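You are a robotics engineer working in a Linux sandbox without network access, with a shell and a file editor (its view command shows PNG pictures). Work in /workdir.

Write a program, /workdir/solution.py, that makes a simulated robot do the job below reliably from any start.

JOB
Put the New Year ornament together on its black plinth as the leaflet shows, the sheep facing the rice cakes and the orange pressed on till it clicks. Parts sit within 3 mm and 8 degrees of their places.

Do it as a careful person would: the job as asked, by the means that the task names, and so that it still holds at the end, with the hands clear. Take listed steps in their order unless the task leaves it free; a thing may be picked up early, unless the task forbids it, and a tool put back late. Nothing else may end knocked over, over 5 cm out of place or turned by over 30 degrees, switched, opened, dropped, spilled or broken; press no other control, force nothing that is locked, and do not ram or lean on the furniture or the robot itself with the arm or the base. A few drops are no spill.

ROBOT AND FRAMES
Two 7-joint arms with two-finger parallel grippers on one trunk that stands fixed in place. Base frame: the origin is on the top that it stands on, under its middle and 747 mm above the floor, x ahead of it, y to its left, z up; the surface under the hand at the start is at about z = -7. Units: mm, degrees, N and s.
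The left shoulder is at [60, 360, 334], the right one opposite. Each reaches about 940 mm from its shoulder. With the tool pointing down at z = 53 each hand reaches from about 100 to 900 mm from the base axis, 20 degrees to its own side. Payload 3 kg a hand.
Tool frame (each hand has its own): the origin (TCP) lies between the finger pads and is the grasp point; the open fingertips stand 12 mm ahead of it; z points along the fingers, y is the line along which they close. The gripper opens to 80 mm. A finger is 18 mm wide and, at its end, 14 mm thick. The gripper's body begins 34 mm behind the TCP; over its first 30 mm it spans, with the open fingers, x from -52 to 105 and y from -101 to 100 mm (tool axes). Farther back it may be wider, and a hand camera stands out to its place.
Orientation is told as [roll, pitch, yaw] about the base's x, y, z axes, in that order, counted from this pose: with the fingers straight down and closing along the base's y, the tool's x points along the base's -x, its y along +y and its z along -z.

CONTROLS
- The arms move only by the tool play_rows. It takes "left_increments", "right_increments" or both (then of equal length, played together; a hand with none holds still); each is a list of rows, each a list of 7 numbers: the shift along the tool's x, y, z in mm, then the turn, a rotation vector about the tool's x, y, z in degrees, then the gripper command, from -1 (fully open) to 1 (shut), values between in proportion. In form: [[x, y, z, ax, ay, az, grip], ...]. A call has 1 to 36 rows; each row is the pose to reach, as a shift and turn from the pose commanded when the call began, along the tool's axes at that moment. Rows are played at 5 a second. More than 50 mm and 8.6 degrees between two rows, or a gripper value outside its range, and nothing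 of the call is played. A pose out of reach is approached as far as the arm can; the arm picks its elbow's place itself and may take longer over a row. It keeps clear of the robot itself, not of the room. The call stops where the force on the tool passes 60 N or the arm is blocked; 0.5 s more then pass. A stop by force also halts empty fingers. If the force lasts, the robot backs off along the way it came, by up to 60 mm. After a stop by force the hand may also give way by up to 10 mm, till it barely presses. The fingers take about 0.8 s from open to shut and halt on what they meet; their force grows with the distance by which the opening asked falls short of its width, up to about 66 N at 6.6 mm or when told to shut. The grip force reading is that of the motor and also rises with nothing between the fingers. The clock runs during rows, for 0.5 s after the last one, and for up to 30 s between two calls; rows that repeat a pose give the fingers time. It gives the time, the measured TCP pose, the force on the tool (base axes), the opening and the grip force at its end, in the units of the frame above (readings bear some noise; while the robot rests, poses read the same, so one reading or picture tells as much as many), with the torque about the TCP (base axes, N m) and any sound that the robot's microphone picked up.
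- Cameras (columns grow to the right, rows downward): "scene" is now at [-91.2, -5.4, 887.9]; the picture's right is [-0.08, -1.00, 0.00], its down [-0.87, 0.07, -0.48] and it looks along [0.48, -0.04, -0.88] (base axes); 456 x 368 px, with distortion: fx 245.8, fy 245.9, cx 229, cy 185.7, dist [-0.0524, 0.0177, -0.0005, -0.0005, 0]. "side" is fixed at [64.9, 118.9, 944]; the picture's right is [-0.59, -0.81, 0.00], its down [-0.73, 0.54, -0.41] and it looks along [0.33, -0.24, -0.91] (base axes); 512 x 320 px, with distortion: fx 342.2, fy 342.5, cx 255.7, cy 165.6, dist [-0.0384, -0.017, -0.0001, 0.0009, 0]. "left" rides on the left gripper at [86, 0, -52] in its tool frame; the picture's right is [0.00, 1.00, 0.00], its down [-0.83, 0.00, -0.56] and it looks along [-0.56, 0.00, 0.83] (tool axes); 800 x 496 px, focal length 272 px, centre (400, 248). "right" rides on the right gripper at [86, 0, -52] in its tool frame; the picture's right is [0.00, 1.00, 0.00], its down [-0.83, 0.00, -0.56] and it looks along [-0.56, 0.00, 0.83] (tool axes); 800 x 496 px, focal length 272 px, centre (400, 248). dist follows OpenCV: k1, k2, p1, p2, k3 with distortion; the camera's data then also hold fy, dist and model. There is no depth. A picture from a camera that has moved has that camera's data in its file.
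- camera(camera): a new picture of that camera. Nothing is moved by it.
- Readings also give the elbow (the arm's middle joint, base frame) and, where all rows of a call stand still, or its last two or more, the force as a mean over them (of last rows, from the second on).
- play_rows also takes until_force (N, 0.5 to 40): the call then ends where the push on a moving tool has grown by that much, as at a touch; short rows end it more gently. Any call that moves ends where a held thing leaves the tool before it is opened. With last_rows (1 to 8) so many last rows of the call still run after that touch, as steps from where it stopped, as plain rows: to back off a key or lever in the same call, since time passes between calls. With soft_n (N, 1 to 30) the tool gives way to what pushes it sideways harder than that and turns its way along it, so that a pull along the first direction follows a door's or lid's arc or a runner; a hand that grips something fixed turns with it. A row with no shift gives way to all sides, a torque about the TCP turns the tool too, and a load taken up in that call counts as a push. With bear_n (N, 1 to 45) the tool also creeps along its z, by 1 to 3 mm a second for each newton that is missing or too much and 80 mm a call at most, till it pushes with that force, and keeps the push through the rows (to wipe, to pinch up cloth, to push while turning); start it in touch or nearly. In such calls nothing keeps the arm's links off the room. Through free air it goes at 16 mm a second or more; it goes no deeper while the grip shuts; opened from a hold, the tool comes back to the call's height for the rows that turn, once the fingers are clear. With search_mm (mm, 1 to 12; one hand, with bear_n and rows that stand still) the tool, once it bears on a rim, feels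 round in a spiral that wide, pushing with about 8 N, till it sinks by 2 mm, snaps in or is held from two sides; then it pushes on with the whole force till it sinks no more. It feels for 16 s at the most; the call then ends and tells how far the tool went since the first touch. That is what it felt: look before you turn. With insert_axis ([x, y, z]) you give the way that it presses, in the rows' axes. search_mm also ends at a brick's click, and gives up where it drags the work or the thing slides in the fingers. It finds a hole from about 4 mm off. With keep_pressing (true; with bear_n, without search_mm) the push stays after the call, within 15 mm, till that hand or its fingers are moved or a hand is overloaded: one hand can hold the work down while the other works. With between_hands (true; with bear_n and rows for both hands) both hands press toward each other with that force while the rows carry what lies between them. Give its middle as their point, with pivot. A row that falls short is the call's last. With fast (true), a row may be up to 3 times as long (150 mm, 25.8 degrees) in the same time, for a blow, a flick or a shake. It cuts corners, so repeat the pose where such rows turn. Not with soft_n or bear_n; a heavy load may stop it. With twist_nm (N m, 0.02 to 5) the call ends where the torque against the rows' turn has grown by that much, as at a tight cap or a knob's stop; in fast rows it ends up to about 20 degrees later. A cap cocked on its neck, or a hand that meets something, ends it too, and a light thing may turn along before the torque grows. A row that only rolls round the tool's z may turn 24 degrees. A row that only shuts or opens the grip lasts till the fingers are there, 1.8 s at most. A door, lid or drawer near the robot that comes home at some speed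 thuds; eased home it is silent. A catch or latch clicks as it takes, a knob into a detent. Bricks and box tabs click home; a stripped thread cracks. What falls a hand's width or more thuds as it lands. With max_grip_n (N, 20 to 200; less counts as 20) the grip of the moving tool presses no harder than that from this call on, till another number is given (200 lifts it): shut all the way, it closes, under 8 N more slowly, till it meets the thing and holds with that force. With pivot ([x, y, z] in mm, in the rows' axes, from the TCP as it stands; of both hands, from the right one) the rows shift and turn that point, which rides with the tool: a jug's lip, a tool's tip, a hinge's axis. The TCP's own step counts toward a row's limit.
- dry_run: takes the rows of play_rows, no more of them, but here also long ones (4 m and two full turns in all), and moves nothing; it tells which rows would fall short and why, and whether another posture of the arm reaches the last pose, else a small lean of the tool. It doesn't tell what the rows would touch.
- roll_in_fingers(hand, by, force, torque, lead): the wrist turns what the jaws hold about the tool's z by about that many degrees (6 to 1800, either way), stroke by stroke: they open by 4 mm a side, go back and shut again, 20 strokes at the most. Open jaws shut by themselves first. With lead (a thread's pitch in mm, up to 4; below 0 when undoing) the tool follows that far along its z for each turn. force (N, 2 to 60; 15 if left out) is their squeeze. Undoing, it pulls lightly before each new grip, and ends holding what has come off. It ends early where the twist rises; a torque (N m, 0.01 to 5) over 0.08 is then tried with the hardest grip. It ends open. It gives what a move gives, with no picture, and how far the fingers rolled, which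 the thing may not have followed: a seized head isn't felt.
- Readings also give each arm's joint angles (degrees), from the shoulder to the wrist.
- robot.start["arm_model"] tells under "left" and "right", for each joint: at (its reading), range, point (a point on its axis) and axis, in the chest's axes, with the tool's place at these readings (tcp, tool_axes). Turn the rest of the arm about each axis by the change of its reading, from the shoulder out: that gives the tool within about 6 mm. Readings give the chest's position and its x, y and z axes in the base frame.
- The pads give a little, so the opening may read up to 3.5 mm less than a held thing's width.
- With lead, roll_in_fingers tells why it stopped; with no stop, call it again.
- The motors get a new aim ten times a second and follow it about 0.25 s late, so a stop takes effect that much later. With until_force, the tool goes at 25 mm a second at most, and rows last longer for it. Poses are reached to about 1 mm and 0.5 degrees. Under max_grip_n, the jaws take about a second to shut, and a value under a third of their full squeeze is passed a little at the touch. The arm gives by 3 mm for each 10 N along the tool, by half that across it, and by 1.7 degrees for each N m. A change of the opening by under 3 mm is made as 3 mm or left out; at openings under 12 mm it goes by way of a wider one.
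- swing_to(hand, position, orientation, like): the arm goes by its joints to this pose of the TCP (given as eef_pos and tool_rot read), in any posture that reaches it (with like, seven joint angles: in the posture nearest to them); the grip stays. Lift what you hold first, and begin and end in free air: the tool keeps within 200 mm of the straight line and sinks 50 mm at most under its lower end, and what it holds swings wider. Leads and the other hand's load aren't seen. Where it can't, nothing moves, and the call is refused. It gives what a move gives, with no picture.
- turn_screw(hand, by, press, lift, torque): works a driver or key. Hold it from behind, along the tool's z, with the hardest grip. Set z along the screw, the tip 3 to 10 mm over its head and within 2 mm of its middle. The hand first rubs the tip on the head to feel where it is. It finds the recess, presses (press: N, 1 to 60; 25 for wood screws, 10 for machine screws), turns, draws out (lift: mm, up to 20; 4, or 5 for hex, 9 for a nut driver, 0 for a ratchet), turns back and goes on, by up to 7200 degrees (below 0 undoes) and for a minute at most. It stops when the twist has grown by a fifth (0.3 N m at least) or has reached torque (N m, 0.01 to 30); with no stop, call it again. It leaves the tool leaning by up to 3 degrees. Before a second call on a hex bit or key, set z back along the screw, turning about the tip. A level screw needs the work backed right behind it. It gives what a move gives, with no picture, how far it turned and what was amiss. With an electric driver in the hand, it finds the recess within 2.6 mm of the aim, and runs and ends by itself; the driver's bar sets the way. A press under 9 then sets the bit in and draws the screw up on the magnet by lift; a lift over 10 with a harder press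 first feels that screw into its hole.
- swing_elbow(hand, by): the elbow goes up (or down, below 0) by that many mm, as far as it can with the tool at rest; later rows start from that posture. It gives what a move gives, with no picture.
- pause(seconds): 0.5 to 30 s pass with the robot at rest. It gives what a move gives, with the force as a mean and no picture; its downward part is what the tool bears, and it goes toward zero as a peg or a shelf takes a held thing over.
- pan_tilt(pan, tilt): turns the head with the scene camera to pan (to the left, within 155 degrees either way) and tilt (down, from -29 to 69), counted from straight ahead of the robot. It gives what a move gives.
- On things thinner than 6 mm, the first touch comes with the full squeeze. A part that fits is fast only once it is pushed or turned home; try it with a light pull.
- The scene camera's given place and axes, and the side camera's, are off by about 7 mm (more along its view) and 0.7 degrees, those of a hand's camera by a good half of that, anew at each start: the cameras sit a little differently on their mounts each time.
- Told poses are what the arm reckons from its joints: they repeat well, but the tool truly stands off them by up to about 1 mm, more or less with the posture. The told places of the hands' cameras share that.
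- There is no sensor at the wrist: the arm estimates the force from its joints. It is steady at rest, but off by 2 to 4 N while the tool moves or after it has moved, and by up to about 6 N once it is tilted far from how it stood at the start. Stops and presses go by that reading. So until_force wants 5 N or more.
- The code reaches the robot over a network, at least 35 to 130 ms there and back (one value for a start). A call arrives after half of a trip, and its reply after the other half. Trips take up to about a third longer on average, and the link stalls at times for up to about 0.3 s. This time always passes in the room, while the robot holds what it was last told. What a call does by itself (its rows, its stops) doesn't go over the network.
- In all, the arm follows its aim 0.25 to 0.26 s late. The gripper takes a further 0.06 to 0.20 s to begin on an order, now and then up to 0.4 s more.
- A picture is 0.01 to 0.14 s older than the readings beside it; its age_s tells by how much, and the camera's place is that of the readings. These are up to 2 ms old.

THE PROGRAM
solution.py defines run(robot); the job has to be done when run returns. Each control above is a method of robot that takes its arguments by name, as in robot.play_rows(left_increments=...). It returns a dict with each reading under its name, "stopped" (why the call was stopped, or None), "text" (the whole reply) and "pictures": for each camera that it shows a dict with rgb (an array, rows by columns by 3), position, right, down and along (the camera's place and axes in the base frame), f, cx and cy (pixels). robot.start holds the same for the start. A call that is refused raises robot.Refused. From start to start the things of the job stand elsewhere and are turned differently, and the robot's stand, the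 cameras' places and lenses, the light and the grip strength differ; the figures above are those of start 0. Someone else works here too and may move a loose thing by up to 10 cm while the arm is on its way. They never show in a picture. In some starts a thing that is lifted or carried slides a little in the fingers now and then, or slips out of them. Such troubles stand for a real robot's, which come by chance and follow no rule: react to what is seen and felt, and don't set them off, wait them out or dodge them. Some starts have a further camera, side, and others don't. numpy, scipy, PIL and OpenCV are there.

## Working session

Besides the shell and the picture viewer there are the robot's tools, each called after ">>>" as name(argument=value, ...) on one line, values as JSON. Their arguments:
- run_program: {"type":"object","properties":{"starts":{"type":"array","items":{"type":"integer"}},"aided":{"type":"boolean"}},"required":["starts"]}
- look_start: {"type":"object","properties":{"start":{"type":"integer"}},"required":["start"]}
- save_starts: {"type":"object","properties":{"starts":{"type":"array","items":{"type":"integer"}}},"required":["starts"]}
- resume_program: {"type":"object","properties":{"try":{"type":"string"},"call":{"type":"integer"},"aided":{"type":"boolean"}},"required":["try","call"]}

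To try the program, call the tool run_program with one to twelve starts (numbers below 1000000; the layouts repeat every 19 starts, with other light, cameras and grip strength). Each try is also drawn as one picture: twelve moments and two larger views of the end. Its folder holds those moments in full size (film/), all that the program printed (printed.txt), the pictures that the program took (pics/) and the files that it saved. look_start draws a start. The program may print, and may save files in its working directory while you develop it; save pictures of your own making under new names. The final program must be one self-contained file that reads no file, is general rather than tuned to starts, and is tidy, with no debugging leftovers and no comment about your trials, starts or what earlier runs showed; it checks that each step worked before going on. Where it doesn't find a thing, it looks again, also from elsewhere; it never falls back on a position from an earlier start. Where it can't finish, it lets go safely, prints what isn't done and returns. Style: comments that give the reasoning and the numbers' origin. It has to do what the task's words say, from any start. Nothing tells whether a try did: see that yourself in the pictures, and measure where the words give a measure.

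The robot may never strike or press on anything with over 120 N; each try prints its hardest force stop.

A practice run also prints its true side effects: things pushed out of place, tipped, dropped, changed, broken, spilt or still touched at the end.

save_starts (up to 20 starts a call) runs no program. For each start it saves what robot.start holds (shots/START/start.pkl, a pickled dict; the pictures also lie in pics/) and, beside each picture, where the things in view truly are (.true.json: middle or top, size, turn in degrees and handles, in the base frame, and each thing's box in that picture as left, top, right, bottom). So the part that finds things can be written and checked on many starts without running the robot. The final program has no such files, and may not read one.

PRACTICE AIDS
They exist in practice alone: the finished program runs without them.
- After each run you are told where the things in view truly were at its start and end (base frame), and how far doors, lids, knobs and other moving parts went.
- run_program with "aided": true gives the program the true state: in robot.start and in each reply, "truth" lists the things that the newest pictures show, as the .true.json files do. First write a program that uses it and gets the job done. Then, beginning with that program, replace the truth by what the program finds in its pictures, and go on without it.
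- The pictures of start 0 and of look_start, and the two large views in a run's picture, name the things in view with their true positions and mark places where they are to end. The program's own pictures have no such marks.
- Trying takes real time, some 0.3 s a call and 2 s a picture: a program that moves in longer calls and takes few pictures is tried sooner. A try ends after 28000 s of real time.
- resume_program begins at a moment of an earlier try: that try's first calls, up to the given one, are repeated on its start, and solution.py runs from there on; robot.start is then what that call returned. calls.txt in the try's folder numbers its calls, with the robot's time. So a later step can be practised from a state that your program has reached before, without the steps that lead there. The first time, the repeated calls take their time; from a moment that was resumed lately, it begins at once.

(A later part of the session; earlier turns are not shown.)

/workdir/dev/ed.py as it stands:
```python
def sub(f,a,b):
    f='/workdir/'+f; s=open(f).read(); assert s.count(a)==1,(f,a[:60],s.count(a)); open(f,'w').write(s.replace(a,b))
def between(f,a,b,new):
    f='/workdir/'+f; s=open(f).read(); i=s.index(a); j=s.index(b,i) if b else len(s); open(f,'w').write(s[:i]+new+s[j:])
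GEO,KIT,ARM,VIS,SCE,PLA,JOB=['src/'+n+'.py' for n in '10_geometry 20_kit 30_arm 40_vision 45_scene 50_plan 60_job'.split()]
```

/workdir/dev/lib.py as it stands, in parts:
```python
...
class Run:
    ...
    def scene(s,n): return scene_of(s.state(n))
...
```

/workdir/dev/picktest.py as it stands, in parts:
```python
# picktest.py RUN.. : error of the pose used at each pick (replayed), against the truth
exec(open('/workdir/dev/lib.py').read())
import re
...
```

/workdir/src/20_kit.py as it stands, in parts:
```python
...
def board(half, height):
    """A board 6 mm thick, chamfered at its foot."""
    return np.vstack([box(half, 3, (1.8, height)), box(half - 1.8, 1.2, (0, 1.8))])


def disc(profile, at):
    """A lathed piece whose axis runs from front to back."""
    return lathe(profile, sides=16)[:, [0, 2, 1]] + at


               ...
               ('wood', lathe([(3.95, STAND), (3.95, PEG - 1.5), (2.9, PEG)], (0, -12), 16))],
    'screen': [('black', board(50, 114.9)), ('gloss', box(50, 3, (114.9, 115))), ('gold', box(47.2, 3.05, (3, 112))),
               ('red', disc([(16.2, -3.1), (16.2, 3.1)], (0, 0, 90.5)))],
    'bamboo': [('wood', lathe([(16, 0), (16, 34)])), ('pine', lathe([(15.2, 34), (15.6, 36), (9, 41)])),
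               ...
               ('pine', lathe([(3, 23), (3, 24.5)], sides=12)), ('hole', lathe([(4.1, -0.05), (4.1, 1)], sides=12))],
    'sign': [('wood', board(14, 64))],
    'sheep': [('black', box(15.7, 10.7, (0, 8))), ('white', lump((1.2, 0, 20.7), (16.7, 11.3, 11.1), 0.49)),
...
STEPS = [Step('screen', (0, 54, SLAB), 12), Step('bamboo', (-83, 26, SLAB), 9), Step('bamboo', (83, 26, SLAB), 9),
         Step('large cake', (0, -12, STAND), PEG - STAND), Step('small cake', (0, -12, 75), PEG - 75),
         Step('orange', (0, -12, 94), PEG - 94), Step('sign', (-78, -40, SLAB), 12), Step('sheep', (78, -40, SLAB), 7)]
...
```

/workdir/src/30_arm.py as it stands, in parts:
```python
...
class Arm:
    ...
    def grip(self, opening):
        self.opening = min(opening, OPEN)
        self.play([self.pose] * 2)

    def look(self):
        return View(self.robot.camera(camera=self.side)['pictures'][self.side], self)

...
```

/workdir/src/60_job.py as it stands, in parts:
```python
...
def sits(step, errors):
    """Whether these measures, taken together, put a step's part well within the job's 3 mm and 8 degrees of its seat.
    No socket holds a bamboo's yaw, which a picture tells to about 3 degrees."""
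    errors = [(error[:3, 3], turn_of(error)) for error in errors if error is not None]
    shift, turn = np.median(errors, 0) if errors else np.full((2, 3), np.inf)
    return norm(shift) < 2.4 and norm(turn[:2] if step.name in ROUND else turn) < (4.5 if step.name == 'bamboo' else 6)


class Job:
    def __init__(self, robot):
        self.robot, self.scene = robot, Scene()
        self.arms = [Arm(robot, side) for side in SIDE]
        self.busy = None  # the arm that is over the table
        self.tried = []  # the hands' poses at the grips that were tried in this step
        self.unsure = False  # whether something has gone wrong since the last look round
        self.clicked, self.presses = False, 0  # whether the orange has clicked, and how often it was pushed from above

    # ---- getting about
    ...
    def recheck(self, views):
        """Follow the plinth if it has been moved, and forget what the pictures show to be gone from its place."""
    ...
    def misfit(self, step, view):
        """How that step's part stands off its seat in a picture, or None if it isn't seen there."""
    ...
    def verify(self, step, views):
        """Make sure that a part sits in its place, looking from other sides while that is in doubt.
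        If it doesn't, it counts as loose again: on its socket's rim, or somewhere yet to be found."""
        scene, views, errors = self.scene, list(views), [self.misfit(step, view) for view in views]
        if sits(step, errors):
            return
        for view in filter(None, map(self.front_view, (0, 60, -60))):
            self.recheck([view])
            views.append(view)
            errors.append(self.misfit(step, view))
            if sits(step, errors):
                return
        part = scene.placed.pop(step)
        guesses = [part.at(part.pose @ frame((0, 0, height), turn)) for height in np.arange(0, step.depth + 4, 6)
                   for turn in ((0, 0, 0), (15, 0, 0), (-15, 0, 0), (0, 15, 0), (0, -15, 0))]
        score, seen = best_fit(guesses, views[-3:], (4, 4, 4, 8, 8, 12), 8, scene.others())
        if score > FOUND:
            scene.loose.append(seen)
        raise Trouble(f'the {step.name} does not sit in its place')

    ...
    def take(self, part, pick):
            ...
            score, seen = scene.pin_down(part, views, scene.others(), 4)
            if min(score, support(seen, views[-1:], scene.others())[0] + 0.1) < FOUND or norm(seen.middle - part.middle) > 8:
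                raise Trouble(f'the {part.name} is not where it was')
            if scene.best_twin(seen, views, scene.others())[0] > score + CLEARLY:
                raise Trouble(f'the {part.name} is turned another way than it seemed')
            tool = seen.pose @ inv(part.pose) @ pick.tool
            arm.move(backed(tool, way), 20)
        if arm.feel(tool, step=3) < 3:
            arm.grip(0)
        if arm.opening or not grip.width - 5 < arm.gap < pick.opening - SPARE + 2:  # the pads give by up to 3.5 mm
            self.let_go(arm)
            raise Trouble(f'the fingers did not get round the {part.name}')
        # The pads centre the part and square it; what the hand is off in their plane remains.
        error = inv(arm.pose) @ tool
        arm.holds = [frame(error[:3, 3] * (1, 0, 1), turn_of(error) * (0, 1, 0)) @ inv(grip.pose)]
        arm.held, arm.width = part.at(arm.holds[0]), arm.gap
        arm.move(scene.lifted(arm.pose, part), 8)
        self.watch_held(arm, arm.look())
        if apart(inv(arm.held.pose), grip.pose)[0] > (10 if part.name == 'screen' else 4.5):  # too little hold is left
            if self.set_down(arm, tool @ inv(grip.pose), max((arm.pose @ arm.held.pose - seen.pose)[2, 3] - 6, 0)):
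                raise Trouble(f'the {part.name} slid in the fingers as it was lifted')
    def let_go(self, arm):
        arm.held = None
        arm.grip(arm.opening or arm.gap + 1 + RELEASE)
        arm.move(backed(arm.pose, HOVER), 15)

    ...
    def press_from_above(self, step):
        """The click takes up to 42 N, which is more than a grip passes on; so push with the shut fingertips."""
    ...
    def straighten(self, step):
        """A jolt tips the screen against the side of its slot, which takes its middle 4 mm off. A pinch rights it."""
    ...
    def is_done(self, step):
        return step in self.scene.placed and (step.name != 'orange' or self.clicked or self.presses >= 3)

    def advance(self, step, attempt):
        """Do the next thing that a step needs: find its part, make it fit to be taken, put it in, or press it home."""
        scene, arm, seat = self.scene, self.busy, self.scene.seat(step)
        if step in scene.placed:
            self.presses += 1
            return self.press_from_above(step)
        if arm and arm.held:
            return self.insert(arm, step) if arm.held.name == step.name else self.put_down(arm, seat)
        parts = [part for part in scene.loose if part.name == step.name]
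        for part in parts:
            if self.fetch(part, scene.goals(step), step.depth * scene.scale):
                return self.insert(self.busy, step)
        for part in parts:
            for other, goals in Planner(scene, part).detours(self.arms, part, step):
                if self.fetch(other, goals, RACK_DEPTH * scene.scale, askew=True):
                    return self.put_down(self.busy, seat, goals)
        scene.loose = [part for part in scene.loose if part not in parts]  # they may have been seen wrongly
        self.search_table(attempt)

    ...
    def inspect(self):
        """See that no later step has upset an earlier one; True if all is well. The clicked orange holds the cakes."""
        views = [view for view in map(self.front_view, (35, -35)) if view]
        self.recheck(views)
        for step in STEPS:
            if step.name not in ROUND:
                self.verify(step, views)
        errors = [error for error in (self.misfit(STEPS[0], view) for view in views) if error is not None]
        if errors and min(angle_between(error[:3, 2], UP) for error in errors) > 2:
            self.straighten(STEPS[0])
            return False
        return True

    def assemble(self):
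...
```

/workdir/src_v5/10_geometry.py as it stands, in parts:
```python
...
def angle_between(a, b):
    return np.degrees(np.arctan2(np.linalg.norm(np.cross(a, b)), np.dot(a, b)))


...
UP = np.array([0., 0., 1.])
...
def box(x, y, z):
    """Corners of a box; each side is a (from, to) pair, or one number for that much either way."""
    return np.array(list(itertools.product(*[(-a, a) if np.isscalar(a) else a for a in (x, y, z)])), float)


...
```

```bash
cd /workdir && export OMP_NUM_THREADS=1 OPENBLAS_NUM_THREADS=1 && python3 - <<'E'
import sys; sys.path.insert(0,'/workdir/dev')
from ed import *
sub(KIT,"box(half, 3, (1.8, height))","box(half, 3.06, (1.8, height))")
sub(KIT,"""('black', board(50, 114.9)), ('gloss', box(50, 3, (114.9, 115))), ('gold', box(47.2, 3.05, (3, 112))),
               ('red', disc([(16.2, -3.1), (16.2, 3.1)]""","""('black', board(50, 114.5)), ('gloss', box(50, 3.06, (114.5, 114.6))), ('gold', box(47.2, 3.11, (3, 112))),
               ('red', disc([(16.2, -3.16), (16.2, 3.16)]""")
sub(KIT,"board(14, 64)","board(14, 63.6)")
sub(JOB,"""        self.clicked, self.presses = False, 0  # whether the orange has clicked, and how often it was pushed from above
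""","""        self.clicked = self.leaning = False  # whether the orange has clicked, and whether the screen leans in its slot
        self.touches = collections.Counter()  # how often each of those two was pressed or righted in its place
""")
sub(JOB,"""        if sits(step, errors):
            return
        for view in filter(None, map(self.front_view, (0, 60, -60))):
            self.recheck([view])
            views.append(view)
            errors.append(self.misfit(step, view))
            if sits(step, errors):
                return
""","""        further = filter(None, map(self.front_view, (0, 60, -60)))
        while not sits(step, errors) and (view := next(further, None)):
            self.recheck([view])
            views.append(view)
            errors.append(self.misfit(step, view))
        if sits(step, errors):
            if step.name == 'screen':
                self.leaning = min(angle_between(error[:3, 2], UP) for error in errors if error is not None) > 1.6
            return
""")
sub(JOB,"""            arm.grip(0)
        self.let_go(arm)

    def insert""","""            arm.grip(0)
        self.let_go(arm)
        self.verify(step, [arm.look()])

    def insert""")
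sub(JOB,"""        return step in self.scene.placed and (step.name != 'orange' or self.clicked or self.presses >= 3)
""","""        amiss = {'screen': self.leaning, 'orange': not self.clicked}.get(step.name)
        return step in self.scene.placed and not (amiss and self.touches[step] < 4)
""")
sub(JOB,"""            self.presses += 1
            return self.press_from_above(step)
""","""            self.touches[step] += 1
            return self.straighten(step) if step.name == 'screen' else self.press_from_above(step)
""")
sub(JOB,"make it fit to be taken, put it in, or press it home.","make it fit to be taken, put it in, or touch it up.")
sub(JOB,"""        errors = [error for error in (self.misfit(STEPS[0], view) for view in views) if error is not None]
        if errors and min(angle_between(error[:3, 2], UP) for error in errors) > 2:
            self.straighten(STEPS[0])
            return False
        return True
""","""        return all(map(self.is_done, STEPS))
""")
E
python3 --version; cat src/50_plan.py
```

```text
Python 3.13.15


# ---------------------------------------------------------------- planning

HOVER = 70.0  # the hand looks at a part from this far back, and leaves it by as much
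MOST_LEAN = 65.0

Grip = collections.namedtuple('Grip', 'pose width cost')  # pose: the tool in the part's frame
# A way to fetch a part: the posture to begin in, where the tool grips and how wide the jaws come there,
# the legs to over the part, and the rest of the way.
Pick = collections.namedtuple('Pick', 'arm joints grip tool opening legs rest')


@functools.lru_cache(None)
def grips(name, shape, scale):
    """The ways to hold a part: both pads meet it well, and the hand's body stays off it. The pads are soft,
    so a part that they meet far from their middles tips over between them, and a small slide loses it."""
    found = []
    for point, yaws, cost in PINCHES[name]:
        for yaw, lean, back in itertools.product(yaws, range(-135, 136, 15), (0, 3, 5, 7, 9, 11)):
            pose = backed(tool_pose(np.multiply(point, scale), yaw) @ frame(turn=(0, lean, 0)), back)
            points = carry(inv(pose), shape.cloud)
            x, y, z = points.T
            passed, padded = y[(np.abs(x) < 10) & (z < 13)], points[(np.abs(x) < 9) & (-7 < z) & (z < 12)]
            if len(padded) and np.ptp(passed) - np.ptp(padded[:, 1]) < 0.8:
                ends = padded[:, 1].min(), padded[:, 1].max()
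                off = max(norm(padded[np.abs(padded[:, 1] - end) < 0.6].mean(0)[::2] - (0, 2.5)) for end in ends)
                pose = pose @ frame((0, sum(ends) / 2, 0))
                if off < 7.5 and HAND.distance(carry(inv(pose), shape.cloud[z < -25])).min(initial=99) > 3:
                    found.append(Grip(pose, np.ptp(ends), cost + 0.025 * off ** 2 + 0.03 * back))
    return found


def lean_cost(tool):
    lean = np.degrees(np.arccos(max(-1, min(1, -tool[2, 2]))))
    return (lean / 40) ** 2 if lean < MOST_LEAN else np.inf


def stretch_cost(arm, tool):
    """An arm works best with its wrist some 480 mm from its shoulder. It hardly folds to under 290, and on its way
    down the wrist passes the shoulder's height."""
    wrist = tool[:3, 3] - 210 * tool[:3, 2] - arm.shoulder
    return ((norm(wrist) - 480) / 350) ** 2 + max(0, 310 - norm((*wrist[:2], max(wrist[2], 0)))) / 15


class Planner:
    """Finds grips and ways that keep clear of the scene as it is now, leaving out the part in question."""

    def __init__(self, scene, part=None, leeway=0.0):
        self.scene, self.things = scene, scene.others(part)
        self.leeway = leeway  # a plan that is under way may cut its margins by this much
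        easel = [Thing('easel', scene.shapes['easel'], scene.leaflet.pose)] if scene.leaflet else []
        # The screen has play in its slot, and may lean either way.
        leaning = [t.at(t.pose @ frame(turn=(lean, 0, 0))) for t in self.things if t.name == 'screen' for lean in (-3, 3)]
        self.room = Room(scene.table, [carry(t.pose, t.shape.cloud) for t in self.things + easel + leaning])
        self.top = max((carry(t.pose, t.shape.corners)[:, 2].max() - scene.table for t in self.things), default=0)

    def stance_cost(self, tool, gap, part, depth=0.0):
        """How bad it is to stand there round a part, to get away along the fingers or straight up out of a
        socket that deep, and to see the part or the socket's rim from there."""
        floor, body, fingers = part.bottom, np.inf, np.inf
        if fingertips(tool, gap) < floor + 1 - self.leeway:
            return np.inf
        for pose in [backed(tool, way) for way in (0, 12, 35, HOVER)] + [raised(tool, (depth + 30) * k) for k in (0.3, 0.6, 1)]:
            body, fingers = np.minimum((body, fingers), self.room.hand_clearance(pose, gap, floor))
            if body < 2 - self.leeway or fingers < 1.2 - self.leeway:
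                return np.inf
        eye, target = carry(raised(tool, 15), CAMERA), part.pose[:3, 3] + depth * UP if depth else part.middle
        hidden = any(thing.cast(eye, (target - eye)[None])[0][0] < 0.8 for thing in self.things)
        return (max(0, 15 - body) / 9) ** 2 + (max(0, 7 - fingers) / 4) ** 2 + hidden

    def clear(self, poses, gap, held, margin):
        for pose in poses:
            if min(self.room.hand_clearance(pose, gap)) < margin - self.leeway:
                return False
            if held and self.room.part_clearance(pose @ held.pose, held.shape) < min(margin, 15) - self.leeway:
                return False
        return True

    def reach(self, arm, joints, poses):
        """The joints at the end of a path, if the arm can follow it with its links clear."""
        track = arm.model.follow(joints, poses, 4 - 2 * self.leeway)
        if track is not None and all(self.room.arm_clearance(arm, q, pose) > 5 - 3 * self.leeway
                                     for q, pose in zip(track[::-2], poses[::-2])):
            return track[-1] if track else joints

    def route(self, arm, joints, start, goal, gap, held=None, lowest=0):
        """Up, across and down again: the three legs and the joints at their end, or None. Things may have been
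        moved, so it crosses over the tallest of them. It may bow forward, as the arm can't fold tightly
        enough to pass close by its shoulder."""
        hang = max(12, goal[2, 3] - carry(goal @ held.pose, held.shape.corners)[:, 2].min()) if held else 12
        level = max(min(start[2, 3], goal[2, 3]), self.scene.table + max(lowest, self.top + hang + 12))
        for extra, bow in itertools.product((0, 360, -360), (0, 70, 140)):
            if abs(wrap(unfold(goal)[3] - unfold(start)[3]) + extra) > 320 or bow > norm(goal[:2, 3] - start[:2, 3]) / 2:
                continue
            for height in np.arange(level, max(level, 400) + 1, 35):
                a, b = (raised(pose, max(0, height - pose[2, 3])) for pose in (start, goal))
                across = line(a, b, extra, 20, bow)
                ends = across[:2] + across[-2:] + line(b, goal, step=20)
                if self.clear(across[2:-2], gap, held, 22 - 4 * self.leeway) and self.clear(ends, gap, held, 2):
                    legs = [line(start, a), line(a, b, extra, bow=bow), line(b, goal)]
                    legs = [[] if np.allclose(leg[-1], begin) else leg for leg, begin in zip(legs, (start, a, b))]
                    end = self.reach(arm, joints, sum(legs, []))
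                    if end is not None:
                        return legs, end
                    break

    def postures(self, arm, tool):
        """Postures high over the table from which the arm may come down to that pose."""
        x, y, _ = backed(tool, 150)[:3, 3] - arm.shoulder
        bearing = np.clip(np.degrees(np.arctan2(y, x)), -75, 75)
        for elbow, turns in itertools.product((0, 30, -30), (0, 360, -360)):
            joints = arm.posture(bearing, unfold(tool)[3] + turns, elbow)
            roll = np.clip(joints[6], *arm.model.limits[:, 6] + (10, -10))
            if abs(roll - joints[6]) < 40:  # the other joints can make up for that much
                yield np.r_[joints[:6], roll]

    def placings(self, arm, part, grip, goals, depth):
        """The best few goals to which that arm can take a part in that grip, with their costs, best first."""
        def rated():
            rough = [(cost + lean_cost(goal @ grip.pose) + stretch_cost(arm, goal @ grip.pose), goal) for cost, goal in goals]
            for cost, goal in sorted((option for option in rough if option[0] < np.inf), key=lambda option: option[0]):
                cost += self.stance_cost(goal @ grip.pose, grip.width + RELEASE, part.at(goal), depth)
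                if cost < np.inf:
                    yield cost, goal

        return sorted(itertools.islice(rated(), 16), key=lambda option: option[0])

    def carries(self, arm, joints, start, part, grip, options, depth):
        """Ways to get the part from start to those goals, best first: each goal, the legs to over it, and the
        legs down to it and away."""
        def effort(option):
            return option[0] + abs(wrap(unfold(option[1] @ grip.pose)[3] - unfold(start)[3])) / 400

        for _, goal in sorted(options, key=effort)[:8]:
            tool = goal @ grip.pose
            over = raised(tool, depth + 25)
            way = self.route(arm, joints, start, over, grip.width, part.at(inv(grip.pose)))
            rest = [line(over, tool), line(tool, backed(tool, HOVER))]
            if way and self.reach(arm, way[1], sum(rest, [])) is not None:
                yield goal, way[0], rest

    def picks(self, arms, part, goals, depth, shunned=(), patience=200, askew=False):
        """Arms, postures and grips that take the part to one of the goals, best first. Candidates are rated by their
        leans at first, and fully only when they come to the top. With askew, the jaws may also come at the sheep
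        off its square and turn it as they shut; that hold is good enough for moving it aside."""
        ways = grips(part.name, part.shape, self.scene.scale) if goals else []
        placings = functools.lru_cache(None)(lambda arm, k: self.placings(arm, part, ways[k], goals, depth))
        queue, count, poses = [], itertools.count(), [(0, pose) for pose in turned(part.name, part.pose)]
        if askew and part.name == 'sheep':
            poses += [(abs(a), frame(part.middle) @ spin(a) @ frame(-part.middle) @ part.pose) for a in (-30, -15, 15, 30)]
        for (k, grip), arm in itertools.product(enumerate(ways), arms):
            tools = [(twist, pose @ grip.pose) for twist, pose in poses if not twist or grip.width < 30]
            tools = [(twist, tool) for twist, tool in tools if lean_cost(tool) < np.inf]
            least = tools and min(cost + lean_cost(goal @ grip.pose) + stretch_cost(arm, goal @ grip.pose) for cost, goal in goals)
            queue += [(grip.cost + twist / 6 + least + lean_cost(tool) + stretch_cost(arm, tool), next(count), least, 0,
                       (arm, k, tool, min(grip.width + twist / 3 + SPARE, OPEN))) for twist, tool in tools if least < np.inf]
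        heapq.heapify(queue)
        failed = list(shunned) * 2
        while queue and len(failed) < 2 * len(shunned) + patience:
            cost, _, assumed, counted, candidate = heapq.heappop(queue)
            arm, k, tool, opening = candidate
            # What is like a failed try comes later.
            cost += sum(other is arm and np.trace(pose[:3, :3].T @ tool[:3, :3]) > 2.5 for other, pose in failed[counted:])
            if assumed is not None:
                cost += self.stance_cost(tool, opening, part)
                cost += placings(arm, k)[0][0] - assumed if cost < np.inf and placings(arm, k) else np.inf
            if cost == np.inf:
                continue
            if queue and cost > queue[0][0]:
                heapq.heappush(queue, (cost, next(count), None, len(failed), candidate))
                continue
            failed.append((arm, tool))
            hover, lifted = backed(tool, HOVER), self.scene.lifted(tool, part)
            down_and_up = [line(hover, tool), line(tool, lifted)]
            for joints in self.postures(arm, tool):
                way = self.route(arm, joints, arm.model.forward(joints)[0], hover, opening)
                end = self.reach(arm, way[1], sum(down_and_up, [])) if way else None
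                onward = end is not None and next(self.carries(arm, end, lifted, part, ways[k], placings(arm, k), depth), None)
                if onward:
                    yield Pick(arm, joints, ways[k], tool, opening, way[0], down_and_up + onward[1] + onward[2])
                    break

    def spots(self, part):
        """The most open places to set a part down, with their costs: flat ones on the trays, and on the table
        between the job's own things, where nothing foreign lies."""
        scene, reach = self.scene, 0.8 * part.shape.radius + 8
        known = [carry(t.pose, t.shape.corners)[:, :2] for t in self.things]
        hull = ConvexHull(np.vstack(known + [carry(scene.leaflet.pose, [(-150, -98, 0), (150, -98, 0)])[:, :2]])).equations
        spots = np.mgrid[200:620:12, -500:500:12].reshape(2, -1).T
        heights = self.room.points[:, 2] - scene.table
        rims, standing = (cKDTree(self.room.points[heights > least, :2]).query(spots)[0] for least in (FLOOR + 2, 26))
        costs = (np.maximum(130 - standing, 0) / 80) ** 2 + (norm(spots - (420, 0), axis=1) / 450) ** 2
        costs[(rims < reach) | ((spots @ hull[:, :2].T + hull[:, 2]).max(1) > -reach)] = np.inf
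        for _ in range(6):
            if costs.min() < np.inf:
                yield costs.min(), spots[costs.argmin()]
                costs[norm(spots - spots[costs.argmin()], axis=1) < 70] = np.inf

    def stations(self, part, turns):
        """Goals for setting a part down for a while, in any of these attitudes."""
        return [(cost, self.scene.grounded(part.at(frame((*(spot - part.at(turn).middle[:2]), 0)) @ turn)).pose)
                for cost, spot in self.spots(part) for turn in turns]

    def waypoints(self, part, seat):
        """Lists of goals that bring a part nearer to how it is to stand at its seat, the most helpful first."""
        scene, yaws = self.scene, [spin(heading(seat) + a) for a in range(0, 360, 60)]
        now = part.pose.copy()
        now[:3, 3] = 0
        if part.name in RACKS:  # these can't stand by themselves
            yield [(0, scene.racked(tray).pose @ spin(a)) for tray in scene.trays if tray.name == part.name + ' tray' for a in (0, 180)]
        else:
            for rest in (frame(turn=turn) for turn in RESTS[part.name]):
                if rest[2, 2] > min(now[2, 2] + 0.2, 0.99):
                    yield self.stations(part, [yaw @ rest for yaw in yaws])
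        if now[2, 2] < 0.9:
            yield self.stations(part, [yaw @ now for yaw in yaws])

    def detours(self, arms, part, step):
        """For a part that no grip takes straight to its seat: what to move first, and to which goals. Best
        are those from which the seat can be reached. If the part is boxed in, a neighbour has to go."""
        scene, doubtful = self.scene, []

        def onward(goal):
            return any(self.picks(arms, part.at(goal), scene.goals(step), step.depth * scene.scale, patience=4))

        for goals in self.waypoints(part, scene.seat(step)):
            goals = [(cost, goal) for cost, goal in goals if max(apart(goal, part.pose)) > 30]
            if any(self.picks(arms, part, goals, RACK_DEPTH, patience=100, askew=True)):
                yield part, [(cost, goal) for cost, goal in goals if onward(goal)]
                doubtful.append((part, goals))
        yield from doubtful
        for other in sorted(scene.loose, key=lambda other: norm(other.middle - part.middle))[1:4]:
            if norm(other.middle - part.middle) < 150:
                yield other, [(cost, goal) for cost, goal in next(Planner(scene, other).waypoints(other, other.pose))
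                              if norm(other.at(goal).middle - part.middle) > 150]
```

```bash
cd /workdir; wc -l src/*; cat dev/build.sh; ls; ls runs 2>/dev/null | tail -5
```

```text
   181 src/10_geometry.py
    95 src/20_kit.py
   280 src/30_arm.py
   339 src/40_vision.py
   179 src/45_scene.py
   236 src/50_plan.py
   559 src/60_job.py
  1869 total
#!/bin/sh
cd /workdir; cat src/*.py $@ > solution.py; python3 -m py_compile solution.py
__pycache__
dev
pics
runs
shots
solution.py
src
src_v1
src_v2
src_v3
src_v4
src_v5
start0
trace.txt
v
views
021_start46
021_start47
021_start48
021_start49
021_start50
```

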